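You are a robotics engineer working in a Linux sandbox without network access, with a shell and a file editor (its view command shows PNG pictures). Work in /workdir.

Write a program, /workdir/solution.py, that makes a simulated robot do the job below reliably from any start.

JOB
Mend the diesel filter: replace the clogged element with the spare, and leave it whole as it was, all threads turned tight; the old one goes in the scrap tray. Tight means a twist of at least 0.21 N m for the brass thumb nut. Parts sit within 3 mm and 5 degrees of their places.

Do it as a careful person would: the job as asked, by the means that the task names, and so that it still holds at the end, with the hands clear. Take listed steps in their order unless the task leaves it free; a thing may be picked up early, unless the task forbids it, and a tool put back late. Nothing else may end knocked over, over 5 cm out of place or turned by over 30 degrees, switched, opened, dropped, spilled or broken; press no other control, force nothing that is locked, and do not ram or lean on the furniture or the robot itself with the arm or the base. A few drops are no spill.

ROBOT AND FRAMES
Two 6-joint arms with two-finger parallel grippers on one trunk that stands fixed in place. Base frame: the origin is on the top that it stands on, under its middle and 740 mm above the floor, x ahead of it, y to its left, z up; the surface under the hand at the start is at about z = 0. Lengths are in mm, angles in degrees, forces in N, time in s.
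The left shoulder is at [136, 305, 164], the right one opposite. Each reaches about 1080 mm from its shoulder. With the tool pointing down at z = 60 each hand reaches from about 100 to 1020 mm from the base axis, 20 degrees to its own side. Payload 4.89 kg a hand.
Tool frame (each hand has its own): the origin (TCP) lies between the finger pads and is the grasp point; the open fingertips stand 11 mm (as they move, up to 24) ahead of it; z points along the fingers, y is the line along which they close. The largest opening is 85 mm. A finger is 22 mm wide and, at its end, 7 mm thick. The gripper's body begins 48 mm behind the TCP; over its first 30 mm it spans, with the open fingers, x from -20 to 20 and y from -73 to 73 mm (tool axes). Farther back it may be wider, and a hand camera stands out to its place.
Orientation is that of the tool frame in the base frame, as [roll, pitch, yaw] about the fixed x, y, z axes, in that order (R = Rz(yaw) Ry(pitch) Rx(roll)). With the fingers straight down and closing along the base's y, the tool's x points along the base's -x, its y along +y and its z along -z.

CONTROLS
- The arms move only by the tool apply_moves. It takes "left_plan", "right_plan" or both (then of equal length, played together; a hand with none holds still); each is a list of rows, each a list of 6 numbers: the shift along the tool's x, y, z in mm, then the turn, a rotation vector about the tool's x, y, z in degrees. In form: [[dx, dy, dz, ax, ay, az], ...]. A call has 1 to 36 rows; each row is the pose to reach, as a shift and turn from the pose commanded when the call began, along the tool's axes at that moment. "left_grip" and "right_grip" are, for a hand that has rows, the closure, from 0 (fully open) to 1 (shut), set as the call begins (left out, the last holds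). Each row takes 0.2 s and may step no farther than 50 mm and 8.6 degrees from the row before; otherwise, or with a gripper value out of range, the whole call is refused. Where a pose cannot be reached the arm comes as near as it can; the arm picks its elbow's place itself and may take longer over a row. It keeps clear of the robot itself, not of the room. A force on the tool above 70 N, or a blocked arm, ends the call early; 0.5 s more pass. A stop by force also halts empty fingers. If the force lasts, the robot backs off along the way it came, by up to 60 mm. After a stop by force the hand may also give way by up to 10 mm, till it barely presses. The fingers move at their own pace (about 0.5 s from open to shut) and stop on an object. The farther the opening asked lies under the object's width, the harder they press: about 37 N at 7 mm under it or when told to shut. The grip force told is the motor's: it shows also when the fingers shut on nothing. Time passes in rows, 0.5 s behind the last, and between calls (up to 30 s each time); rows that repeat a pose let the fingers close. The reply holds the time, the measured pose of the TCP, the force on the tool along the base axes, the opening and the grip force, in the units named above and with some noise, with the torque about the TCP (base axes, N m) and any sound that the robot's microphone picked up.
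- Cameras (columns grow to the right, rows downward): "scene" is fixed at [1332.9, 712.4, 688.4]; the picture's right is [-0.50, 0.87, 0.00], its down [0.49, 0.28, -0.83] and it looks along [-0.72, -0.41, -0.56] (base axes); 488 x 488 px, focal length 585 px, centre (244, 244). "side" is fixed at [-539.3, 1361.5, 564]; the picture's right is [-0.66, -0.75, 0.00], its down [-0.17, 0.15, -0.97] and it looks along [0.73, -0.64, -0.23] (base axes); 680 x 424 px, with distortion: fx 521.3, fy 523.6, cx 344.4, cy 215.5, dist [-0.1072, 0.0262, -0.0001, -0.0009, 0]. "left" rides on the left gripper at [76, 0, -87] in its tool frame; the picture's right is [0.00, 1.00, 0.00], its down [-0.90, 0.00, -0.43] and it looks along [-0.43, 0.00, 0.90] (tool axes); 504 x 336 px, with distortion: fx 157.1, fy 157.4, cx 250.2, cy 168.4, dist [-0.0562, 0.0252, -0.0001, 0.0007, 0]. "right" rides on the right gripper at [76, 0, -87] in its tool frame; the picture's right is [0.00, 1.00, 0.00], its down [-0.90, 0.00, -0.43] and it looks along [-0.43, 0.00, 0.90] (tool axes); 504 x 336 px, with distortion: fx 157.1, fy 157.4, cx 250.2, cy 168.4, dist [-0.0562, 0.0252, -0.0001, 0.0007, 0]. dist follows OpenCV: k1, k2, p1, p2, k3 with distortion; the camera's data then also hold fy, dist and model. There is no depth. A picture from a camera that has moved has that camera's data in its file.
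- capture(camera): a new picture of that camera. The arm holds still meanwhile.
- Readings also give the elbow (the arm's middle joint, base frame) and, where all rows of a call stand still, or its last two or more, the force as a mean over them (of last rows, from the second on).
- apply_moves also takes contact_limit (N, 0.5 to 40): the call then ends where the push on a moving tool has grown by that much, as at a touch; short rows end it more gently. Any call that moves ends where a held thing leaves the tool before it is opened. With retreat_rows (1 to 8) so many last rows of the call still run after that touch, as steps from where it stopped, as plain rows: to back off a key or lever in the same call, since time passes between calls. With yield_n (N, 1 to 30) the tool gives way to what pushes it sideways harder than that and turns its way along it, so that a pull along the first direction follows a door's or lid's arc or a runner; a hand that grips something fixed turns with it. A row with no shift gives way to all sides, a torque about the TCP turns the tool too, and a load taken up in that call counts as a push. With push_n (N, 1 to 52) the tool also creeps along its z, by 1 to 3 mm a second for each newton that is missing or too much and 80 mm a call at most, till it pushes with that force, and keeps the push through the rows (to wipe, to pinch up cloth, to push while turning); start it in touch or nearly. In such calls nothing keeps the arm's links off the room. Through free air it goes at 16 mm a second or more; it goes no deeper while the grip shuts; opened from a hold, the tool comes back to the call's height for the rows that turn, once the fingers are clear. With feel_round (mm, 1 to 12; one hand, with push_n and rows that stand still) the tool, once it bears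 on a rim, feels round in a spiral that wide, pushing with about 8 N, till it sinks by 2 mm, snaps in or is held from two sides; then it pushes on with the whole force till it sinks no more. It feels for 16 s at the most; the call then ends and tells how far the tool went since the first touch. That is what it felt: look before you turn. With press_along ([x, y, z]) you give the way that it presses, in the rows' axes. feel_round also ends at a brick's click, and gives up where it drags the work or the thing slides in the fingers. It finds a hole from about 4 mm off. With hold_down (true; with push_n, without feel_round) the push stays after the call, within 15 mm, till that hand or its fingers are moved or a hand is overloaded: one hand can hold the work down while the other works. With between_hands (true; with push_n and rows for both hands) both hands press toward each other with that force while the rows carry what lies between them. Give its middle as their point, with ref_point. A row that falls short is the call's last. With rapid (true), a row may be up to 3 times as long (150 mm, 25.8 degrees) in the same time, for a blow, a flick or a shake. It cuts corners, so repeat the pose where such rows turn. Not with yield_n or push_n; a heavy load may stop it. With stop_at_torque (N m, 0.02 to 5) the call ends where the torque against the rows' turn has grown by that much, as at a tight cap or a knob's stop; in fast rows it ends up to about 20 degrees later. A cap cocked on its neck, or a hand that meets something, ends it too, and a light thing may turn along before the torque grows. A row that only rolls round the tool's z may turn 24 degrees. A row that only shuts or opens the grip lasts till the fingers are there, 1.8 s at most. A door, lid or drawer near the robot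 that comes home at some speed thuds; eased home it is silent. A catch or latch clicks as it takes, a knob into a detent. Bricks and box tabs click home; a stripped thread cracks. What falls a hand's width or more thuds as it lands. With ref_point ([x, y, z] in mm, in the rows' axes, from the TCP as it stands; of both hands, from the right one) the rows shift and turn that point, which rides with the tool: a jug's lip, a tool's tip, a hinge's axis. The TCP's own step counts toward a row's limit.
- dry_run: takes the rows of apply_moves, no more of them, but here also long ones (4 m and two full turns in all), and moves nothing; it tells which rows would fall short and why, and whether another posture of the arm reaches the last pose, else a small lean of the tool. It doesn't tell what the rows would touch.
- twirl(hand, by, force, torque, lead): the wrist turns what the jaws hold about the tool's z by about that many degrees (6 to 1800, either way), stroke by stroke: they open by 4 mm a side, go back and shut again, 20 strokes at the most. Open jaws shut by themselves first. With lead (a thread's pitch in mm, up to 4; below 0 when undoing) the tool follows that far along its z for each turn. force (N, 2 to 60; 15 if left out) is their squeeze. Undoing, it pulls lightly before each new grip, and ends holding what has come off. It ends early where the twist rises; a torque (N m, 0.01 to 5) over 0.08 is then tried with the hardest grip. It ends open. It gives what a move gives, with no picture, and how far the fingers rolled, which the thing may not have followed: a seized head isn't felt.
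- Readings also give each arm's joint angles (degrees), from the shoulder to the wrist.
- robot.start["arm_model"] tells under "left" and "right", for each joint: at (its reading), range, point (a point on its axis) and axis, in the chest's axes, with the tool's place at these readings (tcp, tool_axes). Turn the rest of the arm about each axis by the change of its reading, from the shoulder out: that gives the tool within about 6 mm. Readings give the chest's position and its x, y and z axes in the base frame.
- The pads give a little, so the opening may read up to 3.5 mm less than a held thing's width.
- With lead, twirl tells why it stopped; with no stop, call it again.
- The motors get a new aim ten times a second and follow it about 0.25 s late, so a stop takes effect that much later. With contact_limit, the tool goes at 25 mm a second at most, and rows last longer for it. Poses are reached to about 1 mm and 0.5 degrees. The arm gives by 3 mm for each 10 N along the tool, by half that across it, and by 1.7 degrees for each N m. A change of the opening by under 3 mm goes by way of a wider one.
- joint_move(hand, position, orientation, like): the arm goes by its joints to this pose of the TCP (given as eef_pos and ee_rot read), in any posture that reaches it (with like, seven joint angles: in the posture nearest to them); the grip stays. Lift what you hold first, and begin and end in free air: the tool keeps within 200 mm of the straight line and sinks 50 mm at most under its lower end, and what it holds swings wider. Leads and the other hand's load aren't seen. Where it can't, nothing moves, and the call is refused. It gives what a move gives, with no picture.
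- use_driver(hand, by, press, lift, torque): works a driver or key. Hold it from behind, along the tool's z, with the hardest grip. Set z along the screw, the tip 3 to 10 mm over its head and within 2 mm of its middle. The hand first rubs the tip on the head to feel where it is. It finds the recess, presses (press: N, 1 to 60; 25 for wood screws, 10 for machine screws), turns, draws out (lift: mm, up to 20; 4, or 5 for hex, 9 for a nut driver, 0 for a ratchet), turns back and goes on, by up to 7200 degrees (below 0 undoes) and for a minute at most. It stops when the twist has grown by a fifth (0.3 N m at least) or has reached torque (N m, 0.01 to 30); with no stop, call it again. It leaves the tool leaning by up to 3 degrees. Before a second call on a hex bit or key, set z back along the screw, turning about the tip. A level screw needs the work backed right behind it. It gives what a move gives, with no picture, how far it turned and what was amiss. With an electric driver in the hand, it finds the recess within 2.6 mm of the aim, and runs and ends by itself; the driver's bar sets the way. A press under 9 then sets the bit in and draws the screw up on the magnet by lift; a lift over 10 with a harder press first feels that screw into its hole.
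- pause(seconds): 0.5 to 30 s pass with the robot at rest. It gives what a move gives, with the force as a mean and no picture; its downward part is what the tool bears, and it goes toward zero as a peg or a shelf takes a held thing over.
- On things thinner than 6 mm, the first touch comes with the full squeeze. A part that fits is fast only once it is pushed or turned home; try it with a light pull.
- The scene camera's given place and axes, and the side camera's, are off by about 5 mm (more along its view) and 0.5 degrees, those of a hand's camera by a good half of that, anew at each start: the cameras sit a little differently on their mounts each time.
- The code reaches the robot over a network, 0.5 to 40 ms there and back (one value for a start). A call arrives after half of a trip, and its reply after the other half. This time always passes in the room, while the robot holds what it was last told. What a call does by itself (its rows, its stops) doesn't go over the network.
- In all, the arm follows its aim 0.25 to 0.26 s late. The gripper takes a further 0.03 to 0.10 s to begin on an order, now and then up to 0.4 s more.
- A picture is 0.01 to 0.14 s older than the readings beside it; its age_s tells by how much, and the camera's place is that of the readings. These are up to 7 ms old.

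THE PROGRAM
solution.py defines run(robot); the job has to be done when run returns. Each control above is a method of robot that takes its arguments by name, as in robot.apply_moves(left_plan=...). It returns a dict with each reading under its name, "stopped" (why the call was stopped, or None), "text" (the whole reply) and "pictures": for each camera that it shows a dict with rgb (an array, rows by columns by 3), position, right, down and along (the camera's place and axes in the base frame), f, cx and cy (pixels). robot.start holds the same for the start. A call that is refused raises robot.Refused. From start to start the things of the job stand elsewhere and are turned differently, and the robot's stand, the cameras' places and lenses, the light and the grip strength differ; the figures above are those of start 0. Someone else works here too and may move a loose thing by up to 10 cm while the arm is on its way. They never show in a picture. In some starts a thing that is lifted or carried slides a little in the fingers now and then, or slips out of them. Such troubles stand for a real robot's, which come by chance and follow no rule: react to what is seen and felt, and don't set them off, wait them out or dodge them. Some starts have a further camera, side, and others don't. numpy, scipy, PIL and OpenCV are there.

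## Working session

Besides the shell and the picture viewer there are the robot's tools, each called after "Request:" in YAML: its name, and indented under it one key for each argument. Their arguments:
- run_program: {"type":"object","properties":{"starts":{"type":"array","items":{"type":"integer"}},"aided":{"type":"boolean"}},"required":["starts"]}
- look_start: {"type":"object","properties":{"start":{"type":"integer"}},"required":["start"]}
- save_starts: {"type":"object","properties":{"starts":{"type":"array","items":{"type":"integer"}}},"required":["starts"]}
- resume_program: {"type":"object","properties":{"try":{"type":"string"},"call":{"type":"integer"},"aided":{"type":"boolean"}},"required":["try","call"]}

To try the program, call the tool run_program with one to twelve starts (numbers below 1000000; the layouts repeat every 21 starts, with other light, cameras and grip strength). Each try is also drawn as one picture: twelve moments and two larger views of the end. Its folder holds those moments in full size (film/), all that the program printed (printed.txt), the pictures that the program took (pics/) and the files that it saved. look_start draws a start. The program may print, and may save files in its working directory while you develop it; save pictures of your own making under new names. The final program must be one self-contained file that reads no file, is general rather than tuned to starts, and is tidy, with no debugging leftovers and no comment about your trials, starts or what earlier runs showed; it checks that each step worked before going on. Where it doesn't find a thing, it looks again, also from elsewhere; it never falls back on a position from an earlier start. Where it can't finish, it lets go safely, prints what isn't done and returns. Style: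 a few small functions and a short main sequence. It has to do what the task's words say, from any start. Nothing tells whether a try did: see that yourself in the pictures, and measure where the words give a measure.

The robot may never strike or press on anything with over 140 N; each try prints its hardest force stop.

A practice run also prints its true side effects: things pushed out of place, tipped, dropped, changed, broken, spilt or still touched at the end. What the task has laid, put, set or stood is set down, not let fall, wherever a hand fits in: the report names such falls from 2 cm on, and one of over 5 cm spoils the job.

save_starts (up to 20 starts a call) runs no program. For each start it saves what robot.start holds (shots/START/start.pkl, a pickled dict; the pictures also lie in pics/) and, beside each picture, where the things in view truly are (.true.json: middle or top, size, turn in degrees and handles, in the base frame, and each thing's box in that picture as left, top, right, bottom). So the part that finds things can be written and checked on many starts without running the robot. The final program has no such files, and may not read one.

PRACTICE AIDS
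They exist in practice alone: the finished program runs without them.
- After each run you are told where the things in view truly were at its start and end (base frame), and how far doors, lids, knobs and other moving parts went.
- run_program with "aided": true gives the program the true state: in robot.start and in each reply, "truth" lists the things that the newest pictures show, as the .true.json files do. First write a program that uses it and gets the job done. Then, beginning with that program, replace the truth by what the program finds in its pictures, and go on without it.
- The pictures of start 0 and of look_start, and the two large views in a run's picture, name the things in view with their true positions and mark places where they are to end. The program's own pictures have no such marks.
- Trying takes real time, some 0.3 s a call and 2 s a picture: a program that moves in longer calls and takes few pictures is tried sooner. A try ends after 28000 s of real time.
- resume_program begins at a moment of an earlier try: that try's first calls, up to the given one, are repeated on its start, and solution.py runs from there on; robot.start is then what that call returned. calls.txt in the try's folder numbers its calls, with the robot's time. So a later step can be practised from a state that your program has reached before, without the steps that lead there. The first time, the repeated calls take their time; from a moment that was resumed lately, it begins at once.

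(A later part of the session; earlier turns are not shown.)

```bash
cd /workdir; cat dev/wrap.py dev/e6.py dev/lg.sh dev/drops.py dev/mk.sh dev/crop.py dev/off.py dev/ed.py dev/moved.py
```

```text
# ---- development logging
import pickle, sys, time, traceback
_run, _N, _T = run, [0], {}
_TRUE = {NUT: 'brass thumb nut', COVER: 'filter cover', RING: 'pressure ring', CLOGGED: 'clogged element', SPARE: 'spare'}
_log = open('log.txt', 'w', buffering=1)
def _r(x):
    if isinstance(x, Part): return x.name.split()[0]
    if isinstance(x, (tuple, list)): return '(' + ' '.join(_r(y) for y in x) + ')'
    if isinstance(x, np.ndarray): return '[' + ' '.join(f'{v:.1f}' for v in x.ravel()[:8]) + ']'
    if isinstance(x, (float, np.floating)): return f'{x:.2f}'
    return str(x) if isinstance(x, (int, bool, str, type(None), np.integer, np.bool_)) else ''
def _spy(owner, name, truth=False):
    f = getattr(owner, name) if owner else globals()[name]
    def g(*a, **k):
        out = f(*a, **k); parts = [x for x in a if isinstance(x, Part)] or [_B[0].arm.load]
        t = _T.get(_TRUE.get(parts[0])) if truth else None
        tt = '' if not t else f" TRUE {t['centre']} tilt {t['tilt']} rel {_r((np.array(t['centre']) - _B[0].arm.position) @ _B[0].arm.axes)}"
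        print(f"{_N[0]:3d} t{_C[0]:.0f} {name} {_r(parts[0]) if parts[0] else ''} -> {_r(out)}{tt}", file=_log); return out
    g.__name__ = name
    setattr(owner, name, g) if owner else globals().__setitem__(name, g)
_B, _C = [None], [0]
_init = Bench.__init__
def _init2(self, robot): _init(self, robot); _B[0] = self
Bench.__init__ = _init2
for _n in ('search',): _spy(Bench, _n, True)
for _n in ('free_spot', 'best_heading'): _spy(Bench, _n)
for _n in ('find_held', 'feel_on_stud', 'spot', 'propped_pose'): _spy(None, _n, True)
for _n in ('calibrate', 'find_tray', 'enter', 'wood_tint'): _spy(None, _n)
class _Robot:
    def __init__(s, r): s.r, s.start, s.Refused, s.k = r, r.start, r.Refused, 0
    def __getattr__(s, n): return getattr(s.r, n)
    def capture(s, camera):
        r = s.r.capture(camera=camera); s.k += 1; _N[0] += 1; t = r.get('truth') or []
        _T.clear(); _T.update({x['name']: x for x in (t['things'] if isinstance(t, dict) else t)})
        b = _B[0]; a = b.arm
        pickle.dump(dict(pic=r['pictures'][camera], p=a.position, R=a.axes, gap=a.gap, truth=r.get('truth'), call=s.k, load=a.load and a.load.name,
                         state={k: (v if k not in ('places', 'axes') else {p.name: q for p, q in v.items()}) for k, v in vars(b).items() if k not in ('arm', 'room', 'skyline', 'unsure')}), open(f'{_N[0]:03d}.pkl', 'wb'))
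        if b.room is not None and 'saved' not in vars(s): s.saved = pickle.dump((b.room, b.skyline), open('chart.pkl', 'wb'))
        return r
    def apply_moves(s, **k):
        r = s.r.apply_moves(**k); s.k += 1; _C[0] = r['clock']; o = {a: b for a, b in k.items() if a not in ('left_plan', 'press_along')}
        print(f"      c{s.k} t{r['clock']:.1f} n{len(k['left_plan'])} {_r(np.array(k['left_plan'][-1]))} {o or ''} at {_r(np.array(r['left_eef_pos']))} F{_r(np.array(r['left_ft_force']))} Tz {r['left_ft_torque'][2]} gap {r['left_finger_gap']}/{r['left_grip_force']} {(r['stopped'] or '')[:75]} {r.get('sound') or ''}", file=_log)
        return r
_print = print
def print(*a, **k):
    _print(*a, **k)
    if 'file' not in k: _print(f'!!! t{_C[0]:.0f}', *a, file=_log)
def run(robot):
    try: _run(_Robot(robot))
    except Exception: traceback.print_exc(file=_log); raise

# experiment: let go of the load at random rows of free moves, to practise the recovery
import random
_P, _SKIP_SCREW = 0.05, True
_apply = _Robot.apply_moves
_rng, _count = [None], {}
def _apply2(s, **k):
    a = _B[0].arm
    if _rng[0] is None: _rng[0] = random.Random(hash(tuple(np.round(s.start['pictures']['scene']['position'], 1))) + _SALT)
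    rows = np.array(k['left_plan']); free = a.load and set(k) <= {'left_plan', 'contact_limit'} and np.abs(rows[:, :3]).max() > 25
    if free and _count.get(a.load.name, 0) < 2 and a.position[2] > 25:
        for i in range(1, len(rows)):
            if _rng[0].random() < _P * (0.25 if 'contact_limit' in k else 1):
                _count[a.load.name] = _count.get(a.load.name, 0) + 1; r = _apply(s, **dict(k, left_plan=rows[:i].tolist()))
                if r['stopped']: return r
                step = rows[i] - rows[i - 1]
                _print(f"!!! t{_C[0]:.0f} DROP {a.load.name} at {_r(np.array(r['left_eef_pos']))} {_r(np.array(a.heading))}", file=_log)
                _apply(s, left_plan=[step.tolist()], left_grip=1 - (a.gap + 12) / 85)
                r = _apply(s, left_plan=[[0] * 6] * 3, left_grip=1 - (2 * a.load.radius - 13) / 85)
                return dict(r, stopped='the held thing has left the tool')
    return _apply(s, **k)
_Robot.apply_moves = _apply2
_spy(None, 'feel_top')
if _SKIP_SCREW:
    def screw_down(bench, part): fit(bench, part)
_SALT = 3
#!/bin/bash
# lg.sh dir from_t to_t : non-motion log lines plus stopped/forceful calls
awk -v a=${2:-0} -v b=${3:-9999} '{ if (match($0, / t[0-9]+/)) t=substr($0, RSTART+2, RLENGTH-2)+0; if (t>=a && t<=b) print }' /workdir/runs/$1/log.txt | { if [ -z "$4" ]; then grep -v '^      c'; else cat; fi; } | sed -e 's/ rel \[.*//' -e 's/\.0\b//g' -e "s/'//g" -e 's/stopped in row/STOP/' -e 's/(left hand): the force on the tool changed.*//' -e 's/left_grip: \(0\.[0-9][0-9]\)[0-9]*/g\1/' -e 's/contact_limit/cl/' -e 's/^ *//' | cut -c1-170
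"""one line per loss of a part: where it was let go, where it came to lie, mishaps that followed"""
import sys,re,glob
for f in sorted(glob.glob(f'/workdir/runs/{sys.argv[1]}_*/log.txt')):
    L=[l for l in open(f) if not l.startswith('      c')]; out=[]; want=None
    for l in L:
        if l.startswith('!!!'):
            m=re.match(r'!!! (t\d+) DROP (\w+).* at \[(\d+)\S* (\d+)\S* (\d+)',l)
            if m: out.append(f"\n  {m[1]} {m[2]} @{m[3]},{m[4]},{m[5]}"); want='drop'; continue
            if 'slipped' in l:
                if want!='drop': out.append(f"\n  {l.split()[1]} REAL {l.split()[3]}")
                want='seen'
            else: out.append(' | '+l.split(' ',2)[1]+l.split(':',1)[1].rstrip()[:34])
        elif want=='seen' and 'TRUE' in l:
            m=re.search(r'TRUE (\[.*?\]) tilt (\S+)',l); out.append(f" -> {m[1].replace('.0','').replace(' ','')} {m[2].replace('.0','')}°"); want=None
        elif 'Error' in l or 'Traceback' in l: out.append(' '+l)
    print(f.split('/')[-2],''.join(out))
#!/bin/bash
# mk.sh [extra files]: main + logging wrapper -> solution.py
cd /workdir; cat dev/main.py dev/wrap.py "$@" > solution.py; (cd /tmp; python -B -c "import sys; sys.path.insert(0,'/workdir'); import solution") && echo built
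"""crop.py out half scale  run:n:x,y,z ... : enlarged crops round a point"""
import sys; sys.path.insert(0,'/workdir/dev')
from off import *
out,h,s=sys.argv[1],int(sys.argv[2]),int(sys.argv[3]); T=[]
for a in sys.argv[4:]:
    d,n,p=a.split(':'); x=L(d,int(n)); v=M.View(x['pic'],x['state']['wood'],x['state']['mount']); c=v.project(np.array(eval(p),float))
    im=cv2.getRectSubPix(np.ascontiguousarray(x['pic']['rgb'],np.uint8),(2*h,2*h),tuple(map(float,c))); T.append(cv2.resize(im,None,fx=s,fy=s,interpolation=cv2.INTER_CUBIC)[...,::-1])
k=min(len(T),max(1,1400//(2*h*s)))
T+=[T[0]*0]*(-len(T)%k); cv2.imwrite(out,np.vstack([np.hstack(T[i:i+k]) for i in range(0,len(T),k)]))
import sys,pickle,glob,time,importlib.util,numpy as np,cv2
spec=importlib.util.spec_from_file_location('M','/workdir/dev/main.py'); M=importlib.util.module_from_spec(spec); spec.loader.exec_module(M)
def L(d,n):
    x=pickle.load(open(f'/workdir/runs/{d}/{n:03d}.pkl','rb')); t=x['truth'] or []
    x['T']={o['name']:o for o in (t['things'] if isinstance(t,dict) else t)}; return x
def bench_of(d):
    b=M.Bench.__new__(M.Bench); k=12 if int(d[:3])<20 else 15; st=L(d,k)['state']; b.__dict__.update(st); b.places={}; b.axes={}
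    b.views=[M.View(L(d,n)['pic'],b.wood,b.mount) for n in range(4,k)]; b.chart(b.views); return b
def V(b,d,n): return M.View(L(d,n)['pic'],b.wood,b.mount)
"""tiny patch helper: sub(old,new), fn(name,newtext) on dev/main.py"""
import re
P='/workdir/dev/main.py'
S=[open(P).read()]
def sub(old,new,n=1):
    assert S[0].count(old)==n,(S[0].count(old),old); S[0]=S[0].replace(old,new)
def fn(name,new):
    m=re.search(r'^( *)(def|class) '+name+r'\b.*?(?=\n\n+\1?(def |class |# )|\Z)',S[0],re.S|re.M); assert m,name
    ind=m.group(1); start=m.start()
    e=re.compile(r'\n\n+(?= {0,%d}(def |class |# ))'%len(ind)).search(S[0],start)
    end=e.start() if e else len(S[0].rstrip())
    if new.strip(): S[0]=S[0][:start]+new.strip('\n')+S[0][end:]
    else: S[0]=S[0][:start]+S[0][e.end():]
def save(): open(P,'w').write(S[0])
import sys,glob,pickle,numpy as np
for d in sys.argv[1:]:
    last={}
    for f in sorted(glob.glob(f'/workdir/runs/{d}/[0-9]*.pkl')):
        x=pickle.load(open(f,'rb')); t=x['truth'] or []
        for o in (t['things'] if isinstance(t,dict) else t):
            n=o['name']
            if 'centre' not in o or n in ('brass thumb nut','filter cover','pressure ring','clogged element'): continue
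            c=np.array(o['centre'])
            if n in last and np.abs(c-last[n][0]).max()>2.5 and (n!='spare' or np.abs(c-last[n][0]).max()<15 and x['load'] is None and 0): print(d,n,last[n][1],'->',f[-7:-4],last[n][0],c)
            last[n]=(c,f[-7:-4])
```

```bash
cd /workdir; python dev/drops.py 020; python dev/moved.py $(cd runs; ls -d 020_*)
```

```text
020_start45 
  t174 pressure @749,310,95 -> [719,318,16] 90° | t461 it is not where it seems to be | t533 the fingers have met something on
  t669 REAL spare -> [943,327,22] 90° | t698 the fingers have met something on | t730 the fingers have met something on | t761 the fingers have met something on | t793 the fingers have met something on | t824 the fingers have met something on | t855 the fingers have met something on | t869 the fingers have met something on | t900 the fingers have met something on | t914 the fingers have met something on | t919 fit spare element | t919 fit pressure ring | t919 fit cover | t919 screw down thumb nut
020_start46 
  t126 thumb @757,309,133 -> [326,358,16] 90° | t177 the fingers have met something on | t196 the fingers have met something on | t216 the fingers have met something on | t276 the fingers have met something on | t296 the fingers have met something on | t315 the fingers have met something on | t380 the fingers have met something on | t439 the fingers have met something on | t459 the fingers have met something on | t466 put aside thumb nut | t466 put aside cover | t466 put aside pressure ring | t466 scrap clogged element | t466 fit spare element | t466 fit pressure ring | t466 fit cover | t466 screw down thumb nut
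020_start47 
  t126 thumb @796,314,178 -> [710,280,8] 180°
  t193 REAL cover: -> [830,320,91] 8°
  t232 pressure @782,331,154 -> [914,472,16] 90° | t264 it is nowhere to be seen | t292 it is nowhere to be seen | t320 it is nowhere to be seen | t348 it is nowhere to be seen | t377 it is nowhere to be seen | t403 it is nowhere to be seen | t431 it is nowhere to be seen | t457 it is nowhere to be seen | t483 it is nowhere to be seen | t487 put aside pressure ring | t487 scrap clogged element | t487 fit spare element | t487 fit pressure ring | t487 fit cover | t487 screw down thumb nut
020_start48 
  t125 thumb @794,328,178 -> [-170,-428,-724] 90° | t187 stopped in row 3 (left hand): the | t202 the arm fell short | t204 the arm fell short | t257 it is nowhere to be seen | t315 the arm fell short | t318 the arm fell short | t380 the arm fell short | t382 the arm fell short | t436 the arm fell short | t439 the arm fell short | t446 put aside thumb nut | t446 put aside cover | t446 put aside pressure ring | t446 scrap clogged element | t446 fit spare element | t446 fit pressure ring | t446 fit cover | t446 screw down thumb nut
020_start49 
  t179 pressure @471,386,47 -> [468,387,6] 0°
  t316 pressure @528,389,66 -> [528,388,6] 0°
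  t429 thumb @515,317,44 -> [515,318,8] 0°
  t499 thumb @771,318,161 -> [763,240,10] 18°
020_start50 
  t246 spare @965,396,92 -> [968,397,32] 0°
  t282 spare @854,338,214 -> [1004,328,22] 90°
020_start51 
  t181 pressure @749,311,96 -> [764,281,11] 18° | t212 the fingers have met something on | t275 it is not where it seems to be | t291 something is in the hand's way
  t487 thumb @546,388,65 -> [547,390,8] 0°
  t522 thumb @511,389,46 -> [508,391,8] 0°
020_start52 
  t126 thumb @704,331,71 -> [706,332,16] 90°
  t208 thumb @587,333,85 -> [590,360,12] 0°
  t343 clogged @632,348,103 -> [638,353,36] 0°
020_start53 
  t174 pressure @720,308,77 -> [721,308,6] 0°
  t212 pressure @570,290,81 -> [571,237,6] 180°
  t371 cover @854,396,206 -> [853,398,41] 0°
  t434 cover @847,424,126 -> [813,1394,-710] 90° | t474 it is nowhere to be seen | t509 it is nowhere to be seen | t538 it is nowhere to be seen | t572 it is nowhere to be seen | t608 it is nowhere to be seen | t644 it is nowhere to be seen | t672 it is nowhere to be seen | t707 it is nowhere to be seen | t712 fit cover | t712 screw down thumb nut
020_start57 
  t148 cover @623,300,121 -> [552,267,30] 90°
  t184 cover @515,296,90 -> [521,264,30] 90°
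  t281 clogged @701,358,106 -> [699,365,36] 0°
  t424 pressure @480,306,124 -> [480,306,6] 0°
  t527 thumb @600,372,74 -> [602,373,8] 0° | t558 the fingers have met something on
  t609 thumb @743,325,96 -> [737,349,20] 90° | t883 it is not where it seems to be | t987 it is not where it seems to be | t1144 stopped in row 3 (left hand): the | t1419 it is not where it seems to be | t1534 it is nowhere to be seen | t1650 it is nowhere to be seen | t1805 it is not where it seems to be | t1810 screw down thumb nut
020_start48 scrap tray 014 -> 015 [653. 380.  15.] [648. 382.  15.]
020_start57 scrap tray 093 -> 094 [686. 367.  15.] [690. 366.  15.]
```

```bash
cd /workdir; dev/lg.sh 020_start45 650 735 all | head -90
```

```text
182 t650 find_tray  -> (0.78 [622.8 342.2 84.5])
182 t650 search clogged -> (0.72 [622.3 351 36] [-0 0 1]) TRUE [622, 352, 36] tilt 0
c572 t650.9 n1 [0 0 0 0 0 0] {left_grip: 0} at [623.6 345.3 179.9] F[0 -0.6 -0.6] Tz 0.03 gap 84.7/0.1  
c573 t651.7 n1 [-0 -0 -44 0 -0 0]  at [624.8 344.4 224.4] F[-0.8 0 0] Tz 0.02 gap 84.7/0.1  
c574 t653.6 n7 [-276.3 -23.5 0 0 0 0]  at [899.8 319.3 224.6] F[0.5 0.1 0.8] Tz 0 gap 84.7/0  
183 t654 search spare -> (0.57 [948.3 316.3 32] [-0 0 1]) TRUE [947, 318, 32] tilt 0
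183 t654 spot spare -> ([948.3 316.3 32] [-0 0 1]) TRUE [947, 318, 32] tilt 0
183 t654 best_heading spare -> (-30 15)
c576 t655 n1 [0 0 0 0 0 0] {g0.22} at [899.8 319.7 224.3] F[0.1 0.1 -0.7] Tz -0.02 gap 66.1/0  
c577 t655.7 n1 [-0 -0 -16 0 0 0]  at [899.8 319.7 240.8] F[-0.8 0.1 -0.6] Tz 0.01 gap 66.1/0.1  
c578 t657 n4 [5.7 1.4 -0 0 -0 30]  at [894.6 323 241.8] F[-0.1 -0.6 0] Tz -0.01 gap 66.1/0  
c579 t658.1 n2 [-46.3 20 0 0 -15 0]  at [944.4 316.4 242.7] F[-0.4 0.1 -0.2] Tz 0.01 gap 66.1/0.1  
c580 t659.4 n3 [32.6 0 121.7 -0 0 0]  at [945.2 316.3 117.7] F[-0.2 -0.6 0.1] Tz 0 gap 66.1/0.1  
c582 t660.2 n1 [-0.3 1.2 0.1 -0 0 -0]  at [946.2 316.6 117.7] F[0.4 0.2 -0.6] Tz -0.01 gap 66.1/0  
c583 t663.1 n12 [14.8 -0 55.3 -0 0 -0] {cl: 4} at [946.4 318.1 59] F[-0.4 0 -0.6] Tz -0.04 gap 66.1/0.1  
c584 t663.9 n1 [0.2 -0.3 1.4 -0 0 -0]  at [946.8 317 57.5] F[0 -0.7 -0.1] Tz -0.01 gap 66.1/0  
c585 t664.6 n1 [0.5 0.2 0.2 -0 0 -0]  at [946.4 318.1 57.4] F[0.1 -0.2 0.4] Tz 0.03 gap 66.1/0  
c586 t665.7 n1 [0 0 0 0 0 0] {g0.63} at [946.4 318.1 57.7] F[-0.3 0.7 0.8] Tz -0.01 gap 43.3/33.8  
c587 t666.7 n2 [-3.9 0 -14.5 -0 0 -0]  at [945.8 318 70.8] F[0.4 -0.3 -0.1] Tz 0 gap 43.3/33.3  
184 t667 best_heading spare -> (0 15.30)
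c588 t667.5 n1 [-2.4 0 -9 -0 0 -0]  at [945.7 318.2 80.4] F[-0.3 0.2 -0.5] Tz 0 gap 43.3/33.7  
c589 t669.3 n7 [65.9 -58.7 -156.3 -7.8 -0.3 -29]  at [879.6 318.8 209.5] F[-0.3 -0.1 0.5] Tz 0 gap 30.9/0.1 STOP 7 (left hand): the held thing left the tool; the commande
!!! t669 fit spare element: it slipped out of the fingers
c590 t670.4 n1 [0 0 0 0 0 0] {left_grip: 0} at [880 319 207.6] F[-0.3 0.1 0.1] Tz 0.02 gap 84.7/0.2  
c591 t671.4 n2 [-8.3 0.1 -29.3 -3.3 0.5 -12.7]  at [880.1 319.6 236.9] F[-0.2 -0.8 -0.4] Tz 0.02 gap 84.7/0.1  
c592 t672.4 n2 [0 0 0 0 15.3 0]  at [880.9 319.1 238] F[-0.7 -0.6 0.2] Tz -0.01 gap 84.7/0  
c593 t673.4 n2 [18.4 2.3 -80 -0 0 0]  at [861.4 320.8 316.2] F[0 0.1 0.7] Tz -0.01 gap 84.7/0  
c594 t674.1 n1 [0 0 0 0 0 -2.6]  at [861.5 321 317.5] F[-0.6 -0.8 0] Tz 0.03 gap 84.7/0  
c596 t676.1 n6 [0 0 0 0 0 119.7]  at [862.4 321.5 318.6] F[-0.1 0.4 0] Tz -0.04 gap 84.7/0  
c598 t678.9 n11 [0 0 0 0 0 -240]  at [862.5 322 318] F[0.1 -0.3 -0.6] Tz 0.01 gap 84.7/0  
187 t679 search spare -> (0.47 [942.7 326.3 22] [1 0.1 0]) TRUE [943, 327, 22] tilt 90
c600 t680.7 n2 [11.2 -35.7 80 -0 -0 -0]  at [899.4 331.7 238] F[0.5 0 0.9] Tz 0.02 gap 84.7/0.1  
c601 t681.4 n1 [0 0 0 0 0 -0.2]  at [899.4 331.7 238] F[-1.5 0.2 0.6] Tz -0.03 gap 84.7/0  
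c603 t683.2 n6 [0 0 0 0 0 119.8]  at [898.4 331.9 238.2] F[-0.1 -0.3 -0.1] Tz 0.01 gap 84.7/0  
c605 t684.9 n6 [0 0 0 0 0 119.8]  at [898.4 331.7 238.4] F[0.2 0.6 0.5] Tz 0 gap 84.7/0  
190 t685 search spare -> (0.53 [943.1 325.1 22] [1 0.2 0]) TRUE [943, 327, 22] tilt 90
190 t685 propped_pose spare -> (0.52 [943.4 325.2 21.6] [1 0.2 0]) TRUE [943, 327, 22] tilt 90
190 t685 spot spare -> ([943.1 325.1 22] [1 0.2 0]) TRUE [943, 327, 22] tilt 90
190 t685 best_heading spare -> (9.66 40)
c607 t687.2 n1 [0 0 0 0 0 0] {g0.22} at [898.4 331.7 238.2] F[0.2 -0.3 0.2] Tz 0 gap 65.8/0.1  
c608 t691.1 n16 [-6.4 2.4 -0 -0 -0 -126.2]  at [897.2 324.6 237.7] F[0.6 0.5 0.6] Tz 0.01 gap 65.8/0  
c609 t692.6 n5 [-23.9 -6.9 0 -0 -40 -0]  at [921 321.9 238.5] F[0.2 0.1 -0.5] Tz -0.01 gap 65.8/0  
c610 t693.7 n3 [81 -0 96.5 -0 -0 -0]  at [920.4 322.3 114.7] F[0.7 0.4 0] Tz 0.01 gap 65.8/0  
c611 t695.7 n7 [19.8 0 23.6 0 -0 -0] {cl: 3} at [922.2 321.1 81.5] F[-0.1 -0.9 -0.4] Tz 0.02 gap 65.8/0.1  
c613 t696.5 n1 [-0.4 1.6 0.3 0 -0 0]  at [921.9 323.2 81.2] F[-0.7 -0.5 -0.4] Tz -0.01 gap 65.8/0  
c614 t698 n11 [35.4 0 42.1 0 -0 0] {cl: 4} at [921.5 323.1 70.4] F[0.4 0 0.7] Tz -0.03 gap 65.8/0 STOP 5 
!!! t698 fit spare element: the fingers have met something on the way down
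c615 t698.9 n1 [0 0 0 0 0 0] {left_grip: 0} at [921 322.5 70.9] F[-1.3 -1.3 0.7] Tz 0 gap 84.8/0  
c616 t700 n3 [-69.6 0.3 -84.7 -0.1 -0.6 -0.4]  at [920.1 324.8 180.3] F[0.4 -0.4 -0.3] Tz 0.01 gap 84.8/0  
c617 t700.8 n1 [-28.3 0 -33.7 -0 0 0]  at [920.4 324.7 224.6] F[0 0.1 -0.1] Tz -0.01 gap 84.8/0.1  
c618 t702.6 n6 [14 5.3 -11.8 0 40 -0]  at [901.2 325.9 224.9] F[-0.9 0.3 0.7] Tz -0.03 gap 84.8/0  
c619 t703.6 n2 [-1.2 4.1 -0 0 -0 9.7]  at [902.4 330.1 225.1] F[0.7 0.1 0.7] Tz 0 gap 84.8/0.1  
192 t704 search spare -> (0.32 [944.9 323.8 22] [1 0.2 -0]) TRUE [943, 327, 22] tilt 90
c621 t704.6 n1 [-0 0 -16 -0 -0 -0]  at [903.9 329.6 241.2] F[-0.3 0.5 1.1] Tz 0.01 gap 84.8/0.1  
c622 t705.5 n2 [40.4 4.3 -80 0 0 0]  at [862.9 335.7 320.4] F[-0.1 -0.5 -0.4] Tz 0.01 gap 84.8/0  
c623 t706.2 n1 [0 0 0 0 0 -3.1]  at [861.9 334.9 320.3] F[-0.6 0.3 -0.6] Tz -0.01 gap 84.8/0.1  
c625 t708.1 n6 [0 0 0 0 0 119.8]  at [860.8 334.4 320.1] F[-0.2 0.1 0.3] Tz -0.01 gap 84.8/0  
c627 t711 n11 [0 0 0 0 0 -240.1]  at [860.4 334.1 320.5] F[0.2 -0.2 0] Tz 0 gap 85/0.1  
195 t711 search spare -> (0.43 [945.5 326.4 22] [1 0.1 0]) TRUE [943, 327, 22] tilt 90
c629 t712.7 n2 [21 -27.7 80 -0 -0 0]  at [895.8 332.4 242.1] F[-0.1 -0.9 0.4] Tz 0.01 gap 85/0.1  
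c630 t713.4 n1 [0 0 0 0 0 0.4]  at [895.7 332.6 241.9] F[-0.1 0.4 -0.6] Tz 0 gap 84.8/0  
c632 t715.2 n6 [0 0 0 0 0 119.9]  at [896.3 331.9 241.4] F[0.4 -0.2 -0.6] Tz -0.02 gap 84.8/0  
c634 t717.1 n6 [0 0 0 0 0 119.7]  at [896.2 331.2 240.2] F[0.5 0.5 0.1] Tz 0 gap 84.8/0  
198 t717 search spare -> (0.49 [942.7 325.9 22] [1 0.2 -0]) TRUE [943, 327, 22] tilt 90
198 t717 propped_pose spare -> (0.48 [942.7 325.9 21.4] [1 0.2 -0]) TRUE [943, 327, 22] tilt 90
198 t717 spot spare -> ([942.7 325.9 22] [1 0.2 -0]) TRUE [943, 327, 22] tilt 90
198 t717 best_heading spare -> (9.21 45)
c636 t719.5 n1 [0 0 0 0 0 0] {g0.22} at [896.2 331.3 240.4] F[-0.7 0.1 -0.9] Tz 0 gap 65.7/0  
c637 t723.2 n16 [-6.1 2.3 0 -0 -0 -125.8]  at [895.6 325.7 240.6] F[0.1 -0.8 -0.1] Tz -0.01 gap 65.7/0.1  
c638 t724.9 n6 [-23 -6.5 0 0 -45 0]  at [918.8 322.9 241.5] F[-1.1 0.4 -0.6] Tz 0 gap 65.7/0.1  
c639 t726.1 n3 [89.1 -0 89.1 -0 0 0]  at [919.8 322.4 115.8] F[0.1 -0.3 -0.9] Tz -0.01 gap 65.7/0.1  
c640 t728 n7 [22.2 -0 22.2 0 -0 -0] {cl: 3} at [919.9 322.2 83.4] F[0.3 -0.2 0] Tz -0.02 gap 65.7/0.1  
c642 t728.8 n1 [-1.3 0.4 1.3 0 -0 -0]  at [922.1 322.7 83.5] F[0.9 -0.1 -0.3] Tz 0.01 gap 65.7/0.1  
c643 t730 n12 [38.9 -0 38.9 -0 -0 -0] {cl: 4} at [922 322.7 78.8] F[-1.7 -0.7 0.4] Tz 0.02 gap 65.7/0.2 STOP 3 
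!!! t730 fit spare element: the fingers have met something on the way down
c644 t730.9 n1 [0 0 0 0 0 0] {left_grip: 0} at [922 322.7 78.8] F[-0.1 -0.3 -0.2] Tz 0.01 gap 84.6/0  
c645 t732 n3 [-71.8 -0.2 -71.3 -0.1 0.2 0.1]  at [921.9 324.2 179.8] F[0 0.1 -0.2] Tz 0 gap 84.6/0.1  
c646 t732.7 n1 [-31.1 -0 -31.1 0 0 0]  at [920.2 324.4 223.9] F[0.1 -0.5 0.5] Tz -0.05 gap 84.6/0.1  
c647 t734.6 n6 [13.4 5.3 -13.4 0 45 0]  at [902.5 326.1 223.6] F[-0.2 0.3 0.1] Tz -0.03 gap 84.6/0  
c648 t735.5 n2 [-1.4 5.1 0 0 -0 9.2]  at [903.1 330.8 223.4] F[0.5 -0.2 -0.1] Tz -0.01 gap 84.6/0  
```

```bash
cd /workdir; dev/lg.sh 020_start46 120 200 all | head -70
```

```text
c76 t120.6 n3 [-0 0 -8 0 -0 -0] {cl: 5} at [830.4 319.9 159.1] F[0.9 0.5 -1.7] Tz 0.04 gap 31.5/38.7  
c77 t121.4 n1 [-0 0 -12 -0 -0 0]  at [829.8 319.9 171.5] F[0.2 0.4 -1.3] Tz 0 gap 31.5/38.6  
c78 t123.5 n8 [0 0 0 0 0 159.8]  at [830 320.1 170.8] F[0.1 0.6 -0.8] Tz 0.02 gap 31.5/39.2  
14 t124 free_spot thumb -> [550.2 280.2]
14 t124 best_heading thumb -> (0 -0.10)
c79 t124.4 n1 [0 0 -7.2 0 -0 -0]  at [830 319.9 178.2] F[0.1 -0.4 -1.4] Tz 0 gap 31.5/39  
c80 t125.6 n3 [72.9 -6.7 46.1 -0 0 0.7]  at [757.5 309.4 133] F[0.1 0.6 -0.1] Tz -0.05 gap 31.5/38.4  
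!!! t126 DROP thumb nut at [757.5 309.4 133] [0 -0.1]
c81 t126.8 n1 [10.3 -1 31.2 -0 0 0.1] {g0.48} at [748 307.5 102] F[-0.2 -0.5 0] Tz 0.02 gap 43.4/0.1  
c82 t128.2 n3 [0 0 0 0 0 0] {g0.78} at [748 307.5 102] F[-0.3 0.7 0.5] Tz 0.03 gap 18.9/0.1  
!!! t128 put_aside thumb nut: it slipped out of the fingers
c83 t129.3 n1 [0 0 0 0 0 0] {g0.51} at [748 307.5 102] F[0.2 0.4 -0.3] Tz 0 gap 41/0  
c84 t130.3 n2 [0 -0 -78 -0 0.1 1.8]  at [747.7 309.2 179.6] F[-0.5 -0.3 -0.4] Tz 0.01 gap 41/0  
c85 t131.4 n1 [0 0 0 0 0 0] {left_grip: 0} at [747.6 309.5 179.3] F[-0.6 -0.4 0.5] Tz 0 gap 85.2/0  
c86 t132.3 n2 [0.1 0 -60 0 -0 -0]  at [748 310 239.8] F[-0.5 -0.6 -0.4] Tz 0.04 gap 85.2/0  
c87 t133.3 n2 [0.1 0 -80 0 -0.1 -0]  at [747.8 309.9 318.5] F[0 -0.3 -0.6] Tz -0.04 gap 85.2/0  
c88 t134 n1 [0 0 0 0 0 -1.9]  at [747.9 310 318.3] F[0.5 -0.1 0.5] Tz -0.02 gap 85.2/0.1  
c90 t135.8 n6 [0 0 0 0 0 119.8]  at [747.9 308.6 319.4] F[-0.4 0.2 -0.6] Tz 0.01 gap 85.2/0.1  
c92 t138.6 n11 [0 0 0 0 0 -240.1]  at [747.8 308.5 319.1] F[0.2 -0.1 -0.1] Tz -0.02 gap 85.2/0  
17 t139 search thumb -> (0.08 [666.3 318 19.7] [0.6 0.8 0]) TRUE [326, 358, 16] tilt 90
c94 t140.4 n2 [33.1 -76.3 0 -0 -0 0]  at [829.2 320.5 318.7] F[0.4 0.6 0.7] Tz 0.03 gap 85.2/0.1  
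c95 t141.1 n1 [0 0 0 0 0 -0.6]  at [829.2 320.5 318.8] F[0.3 0.8 -0.1] Tz 0 gap 85.2/0.2  
c97 t142.9 n6 [0 0 0 0 0 120.2]  at [830 321.4 318.7] F[-0.9 -0.2 -0.8] Tz -0.03 gap 85.2/0  
c99 t144.7 n6 [0 0 0 0 0 119.8]  at [830.1 321.3 318.7] F[-0.4 0.1 -0.1] Tz 0.02 gap 85.2/0.1  
20 t145 search thumb -> (0.15 [777.6 320.6 15.7] [-0.1 1 -0]) TRUE [326, 358, 16] tilt 90
c101 t147 n5 [-64.5 -178.7 0 -0 -0 -0]  at [640.6 345.9 317.9] F[0.3 0.3 0.3] Tz 0.04 gap 85.2/0  
c102 t147.8 n1 [0 0 0 0 0 -3.3]  at [641.8 345.3 318.9] F[0.8 0.2 0.3] Tz 0.02 gap 85.2/0.1  
c104 t149.5 n6 [0 0 0 0 0 -119.8]  at [641.3 345.6 319.4] F[-0.4 -0.4 -0.4] Tz 0.01 gap 85.2/0.1  
c106 t151.3 n6 [0 0 0 0 0 -120]  at [641.6 345.7 319.1] F[0.4 0.6 0.2] Tz 0.01 gap 85.2/0.1  
23 t151 search thumb -> (0.11 [696 344.9 19.7] [-0.8 0.6 0]) TRUE [326, 358, 16] tilt 90
c108 t153.8 n5 [-130.2 138.4 0 0 -0 0]  at [452.7 370.6 318.7] F[0 -0.4 -0.1] Tz 0.02 gap 85.2/0.1  
c109 t154.6 n1 [0 0 0 0 0 -6.8]  at [452.8 370.4 318.6] F[-0.8 0.7 0.1] Tz 0 gap 85.2/0  
c111 t156.3 n6 [0 0 0 0 0 120.3]  at [453.3 369.7 319.3] F[0.4 -0.1 0.1] Tz 0 gap 85.2/0  
c113 t158.1 n6 [0 0 0 0 0 119.6]  at [453.4 369.9 319] F[-0.7 0.3 0.4] Tz -0.02 gap 85.2/0.1  
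26 t158 search thumb -> (0.26 [325.8 356.5 15.7] [0.3 1 -0]) TRUE [326, 358, 16] tilt 90
c115 t160.3 n4 [-49.5 -118.2 80 -0 -0 -0]  at [325.6 356.4 238] F[0.7 0.1 0] Tz 0.01 gap 85.2/0.2  
c116 t161 n1 [0 0 0 0 0 -3]  at [325.9 356.3 239.3] F[-0.6 -0.5 -1.2] Tz -0.04 gap 85.2/0  
c118 t162.8 n6 [0 0 0 0 0 -120.1]  at [324.9 357.1 239] F[-0.8 -0.2 -0.1] Tz -0.05 gap 85.2/0.1  
c120 t164.6 n6 [0 0 0 0 0 -119.8]  at [325.9 357.9 238.9] F[0.1 -0.4 -0.2] Tz 0.02 gap 85.2/0.1  
29 t165 search thumb -> (0.27 [325.7 355.6 15.7] [0.3 1 0]) TRUE [326, 358, 16] tilt 90
29 t165 propped_pose thumb -> (0.30 [325.6 355.8 18.2] [-0.3 -1 -0]) TRUE [326, 358, 16] tilt 90
29 t165 spot thumb -> ([325.7 355.6 15.7] [0.3 1 0]) TRUE [326, 358, 16] tilt 90
29 t165 best_heading thumb -> (74.40 -45)
c122 t166.9 n1 [0 0 0 0 0 0] {g0.37} at [325.8 357.8 238.9] F[0.3 -0.7 -0.1] Tz -0.01 gap 53.5/0.1  
c123 t169.1 n8 [-5.2 -9.8 0 0 -0 61.3]  at [329.2 368.4 239.8] F[0.8 0.3 0.2] Tz -0.01 gap 53.5/0.1  
c124 t170.9 n6 [0 0 0 0 45 -0]  at [328.9 368.8 239.4] F[-0.3 -0.5 0] Tz 0.02 gap 53.5/0  
c125 t172.1 n3 [-89.1 -0 89.1 0 -0 0]  at [328.4 367.3 113.1] F[0 0.5 -1.2] Tz -0.03 gap 53.5/0  
c126 t174.8 n11 [-35.8 0 35.8 0 -0 -0] {cl: 3} at [328.1 368.6 62.8] F[-0.4 -0.6 0.7] Tz -0.02 gap 53.5/0  
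c128 t175.6 n1 [1 -0.9 1 -0 -0 -0]  at [328.6 366.4 62.9] F[1.1 0.4 -0.3] Tz 0.01 gap 53.5/0.1  
c129 t176.8 n8 [-24.7 0 24.7 -0 -0 -0] {cl: 4} at [328.8 367.4 56] F[0.4 0.8 1.5] Tz -0.04 gap 53.5/0.7 STOP 3 
!!! t177 put_aside thumb nut: the fingers have met something on the way down
c130 t177.8 n1 [0 0 0 0 0 0] {g0.11} at [328.8 367.4 55.9] F[0.2 -0.4 0.2] Tz 0.03 gap 76/0.1  
c131 t178.9 n3 [87.5 0.5 -87.8 0.1 0.1 0.2]  at [328.8 366.3 180.1] F[-0.7 -0.6 0.8] Tz -0.01 gap 76/0.1  
c132 t179.9 n1 [0 0 0 0 0 0] {left_grip: 0} at [328.8 366.3 180.1] F[0.4 0.7 -0.3] Tz 0 gap 85.3/0.1  
c133 t181.6 n6 [0 0 0 0 -45 0]  at [328.5 367.1 180.1] F[-0.4 -0.5 -0.2] Tz 0 gap 85.3/0.1  
c134 t184.2 n10 [12.2 -0.2 0 0 0 74.4]  at [324.8 355.4 179.7] F[0.4 0.5 -0.1] Tz -0.01 gap 85.3/0.1  
31 t184 search thumb -> (0.48 [328.3 354.9 15.7] [0.2 1 0]) TRUE [328, 357, 16] tilt 90
31 t184 spot thumb -> ([328.3 354.9 15.7] [0.2 1 0]) TRUE [328, 357, 16] tilt 90
31 t184 best_heading thumb -> (-101.59 45)
c136 t185.4 n1 [0 0 0 0 0 0] {g0.37} at [324.8 355.4 179.7] F[-0.5 -0.1 -0.4] Tz -0.01 gap 53.2/0  
c137 t186.4 n2 [-0 0 -60 0 -0 -0]  at [325.3 356 240.6] F[-1.2 -0.3 -0.3] Tz 0.01 gap 53.2/0  
c138 t189.5 n13 [-5 11 0 0 -0 101.6]  at [330.4 366.5 239.8] F[0.8 -0.2 -0.4] Tz 0 gap 53.2/0.1  
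c139 t191.3 n6 [0 0 0 0 -45 0]  at [331 366.6 240.5] F[-0.2 1.3 -0.3] Tz 0 gap 53.2/0  
c140 t192.4 n3 [89.1 -0 89.1 0 0 -0]  at [330.8 366.1 113.8] F[0.5 -0.3 -0.2] Tz 0.02 gap 53.2/0.1  
c141 t195.2 n11 [35.8 -0 35.8 -0 0 -0] {cl: 3} at [330.5 365.7 63] F[-0.6 0.2 -0.1] Tz 0.01 gap 53.2/0  
c143 t196.5 n8 [24.7 -0 24.7 -0 0 -0] {cl: 4} at [330.6 365.7 56.1] F[0.6 -0.7 0.5] Tz -0.01 gap 53.2/0.3 STOP 3 
!!! t196 put_aside thumb nut: the fingers have met something on the way down
c144 t197.8 n1 [0 0 0 0 0 0] {g0.11} at [330.6 365.7 56.1] F[0.3 0.2 -0.3] Tz -0.01 gap 75.4/0  
c145 t199.1 n3 [-87.9 0.3 -87.3 0.1 0.2 -0.1]  at [331.5 365.2 179.8] F[-0.4 -0.4 -0.1] Tz 0 gap 75.4/0  
c146 t200 n1 [0 0 0 0 0 0] {left_grip: 0} at [331.7 365.3 179.9] F[-0.5 -0.1 0.6] Tz 0 gap 85.3/0.1  
```

```bash
cd /workdir; dev/lg.sh 020_start45 650 935 | grep -v search | cut -c1-120 | grep -E "best_heading|!!!"; echo; dev/lg.sh 020_start48 128 205 | cut -c1-150; dev/lg.sh 020_start48 178 205 all | grep '^c' | cut -c1-200
```

```text
183 t654 best_heading spare -> (-30 15)
184 t667 best_heading spare -> (0 15.30)
!!! t669 fit spare element: it slipped out of the fingers
190 t685 best_heading spare -> (9.66 40)
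!!! t698 fit spare element: the fingers have met something on the way down
198 t717 best_heading spare -> (9.21 45)
!!! t730 fit spare element: the fingers have met something on the way down
206 t749 best_heading spare -> (8.65 20)
!!! t761 fit spare element: the fingers have met something on the way down
214 t780 best_heading spare -> (8.56 40)
!!! t793 fit spare element: the fingers have met something on the way down
222 t812 best_heading spare -> (8.57 20)
!!! t824 fit spare element: the fingers have met something on the way down
230 t842 best_heading spare -> (9.65 40)
!!! t855 fit spare element: the fingers have met something on the way down
232 t860 best_heading spare -> (9.01 20)
!!! t869 fit spare element: the fingers have met something on the way down
240 t887 best_heading spare -> (8.23 40)
!!! t900 fit spare element: the fingers have met something on the way down
242 t906 best_heading spare -> (7.83 20)
!!! t914 fit spare element: the fingers have met something on the way down
!!! t919 Not done: fit spare element
!!! t919 Not done: fit pressure ring
!!! t919 Not done: fit cover
!!! t919 Not done: screw down thumb nut

!!! t128 put_aside thumb nut: it slipped out of the fingers
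17 t138 search thumb -> (0.24 [776.9 321.1 15.7] [-0.1 1 -0]) TRUE [-170, -428, -724] tilt 90
20 t144 search thumb -> (0.26 [779.8 320.4 15.7] [-0.1 1 -0]) TRUE [-170, -428, -724] tilt 90
20 t144 propped_pose thumb -> (0.30 [778.4 319.7 18.8] [-0.1 1 -0]) TRUE [-170, -428, -724] tilt 90
23 t150 search thumb -> (0.19 [776.2 320.6 15.7] [0 1 -0]) TRUE [-170, -428, -724] tilt 90
26 t156 search thumb -> (0.27 [782.1 320.8 15.7] [0 1 -0]) TRUE [-170, -428, -724] tilt 90
26 t156 propped_pose thumb -> (0.25 [782.7 320.5 23.8] [0 -1 0]) TRUE [-170, -428, -724] tilt 90
29 t163 search thumb -> (0.19 [788.3 321.2 15.7] [0.1 1 -0]) TRUE [-170, -428, -724] tilt 90
32 t171 search thumb -> (0.23 [779.1 320 15.7] [-0 1 -0]) TRUE [-170, -428, -724] tilt 90
32 t171 propped_pose thumb -> (0.25 [778.2 319.8 16.8] [-0.1 1 -0.1]) TRUE [-170, -428, -724] tilt 90
35 t180 search thumb -> (0.09 [780.1 320.5 15.7] [0.1 1 -0]) TRUE [-170, -428, -724] tilt 90
35 t180 spot thumb -> ([782.1 320.8 15.7] [0 1 -0]) TRUE [-170, -428, -724] tilt 90
35 t180 best_heading thumb -> (88.21 -45)
!!! t187 put_aside thumb nut: STOP 3 (left hand): the force on the tool passed its limit at 70 N (the readings are from after the stop); the commanded
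36 t194 search thumb -> (0.47 [780.7 320.5 15.7] [-0.1 1 -0]) TRUE [-170, -428, -724] tilt 90
36 t194 spot thumb -> ([780.7 320.5 15.7] [-0.1 1 -0]) TRUE [-170, -428, -724] tilt 90
36 t194 best_heading thumb -> (-86.97 40)
!!! t202 put_aside thumb nut: the arm fell short
!!! t204 put_aside thumb nut: the arm fell short
c135 t178.3 n6 [0 0 0 0 0 -120.1]  at [453.5 370.2 318.7] F[0.5 0.2 0.8] Tz 0 gap 85.5/0.1  
c137 t180 n6 [0 0 0 0 0 -119.8]  at [453.5 370.3 318.7] F[-0.2 -0.1 1.1] Tz 0.04 gap 85.5/0  
c139 t181.8 n1 [0 0 0 0 0 0] {g0.37} at [453.5 370.2 318.7] F[0.1 -0.1 -0.6] Tz 0.01 gap 53.1/0  
c140 t184.1 n8 [249 -218.8 80 0 -0 44.2]  at [783.2 332.2 238.4] F[0.3 0.8 -0.7] Tz -0.02 gap 53.1/0  
c141 t185.8 n6 [-0 0 0 0 45 -0]  at [782.9 332.5 239.7] F[0.1 0 0.4] Tz 0.02 gap 53.1/0  
c142 t187 n3 [-89.1 0 89.1 -0 -0 -0]  at [784.5 332.6 137.6] F[-0.9 0 2.3] Tz 0 gap 53.1/0 STOP 3 (left hand): the force on the tool passed its limit at 70  
c143 t187.9 n1 [0 0 0 0 0 0] {g0.11} at [784.3 332.6 137.4] F[-0.9 0.3 -0.1] Tz 0 gap 75.3/0.1  
c144 t188.9 n1 [30.2 -0.2 -29.8 -0.2 0 -0.2]  at [785.5 332.5 180.5] F[0.6 0.2 0.4] Tz -0.02 gap 75.3/0  
c145 t189.8 n1 [0 0 0 0 0 0] {left_grip: 0} at [785.1 332.8 180.4] F[0 -0.4 -0.3] Tz -0.01 gap 85/0.1  
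c146 t191.5 n6 [0 0 0 -0 -45.4 -0]  at [785 332.8 180.3] F[0.1 0.1 -0.5] Tz 0.02 gap 85/0  
c147 t194.2 n11 [11.8 2 -0 0 0 88]  at [782.4 320.9 180.2] F[0.1 0.1 -0.2] Tz 0.04 gap 85/0.1  
c149 t195.3 n1 [0 0 0 0 0 0] {g0.37} at [782.1 320.8 179.9] F[-0.3 -0.4 -0.5] Tz 0.03 gap 53.4/0.1  
c150 t196.2 n2 [-0 0 -60 0 -0 -0]  at [782.7 320 239.9] F[0.5 0 0.8] Tz -0.01 gap 53.4/0  
c151 t199 n11 [2 10.5 0 0 0 87]  at [780.7 331.1 239.7] F[0 0.5 -0.5] Tz 0.01 gap 53.4/0  
c152 t200.5 n5 [0 0 0 -0 -40 -0]  at [780.9 330.6 239.7] F[-0.5 0 -1.1] Tz 0.01 gap 53.4/0.1  
c153 t201.6 n3 [81 -0 96.5 -0 0 0]  at [786.6 329.1 133.1] F[13.8 -10.1 41.8] Tz -0.18 gap 57.8/12.6  
c154 t203 n1 [0 0 0 0 0 0] {g0.06} at [782.9 327.7 123.6] F[5.6 -9.6 23.5] Tz -0.36 gap 83.1/4.8  
c155 t203.9 n2 [-36.1 1.8 -43.3 1.1 -0.6 -1.5]  at [782.5 331 169.7] F[0.2 0.7 0.4] Tz 0 gap 79.6/0.3  
c156 t204.8 n1 [0 0 0 0 0 0] {left_grip: 0} at [782.4 330.8 169.7] F[-0.6 -0.7 0.3] Tz -0.01 gap 85.1/0.1  
c157 t205.5 n1 [-6.6 -0.4 -7.9 -1.6 -0 1.3]  at [782.4 331.2 180.3] F[0.5 -0.1 -0.3] Tz -0.01 gap 85.1/0.1  
```

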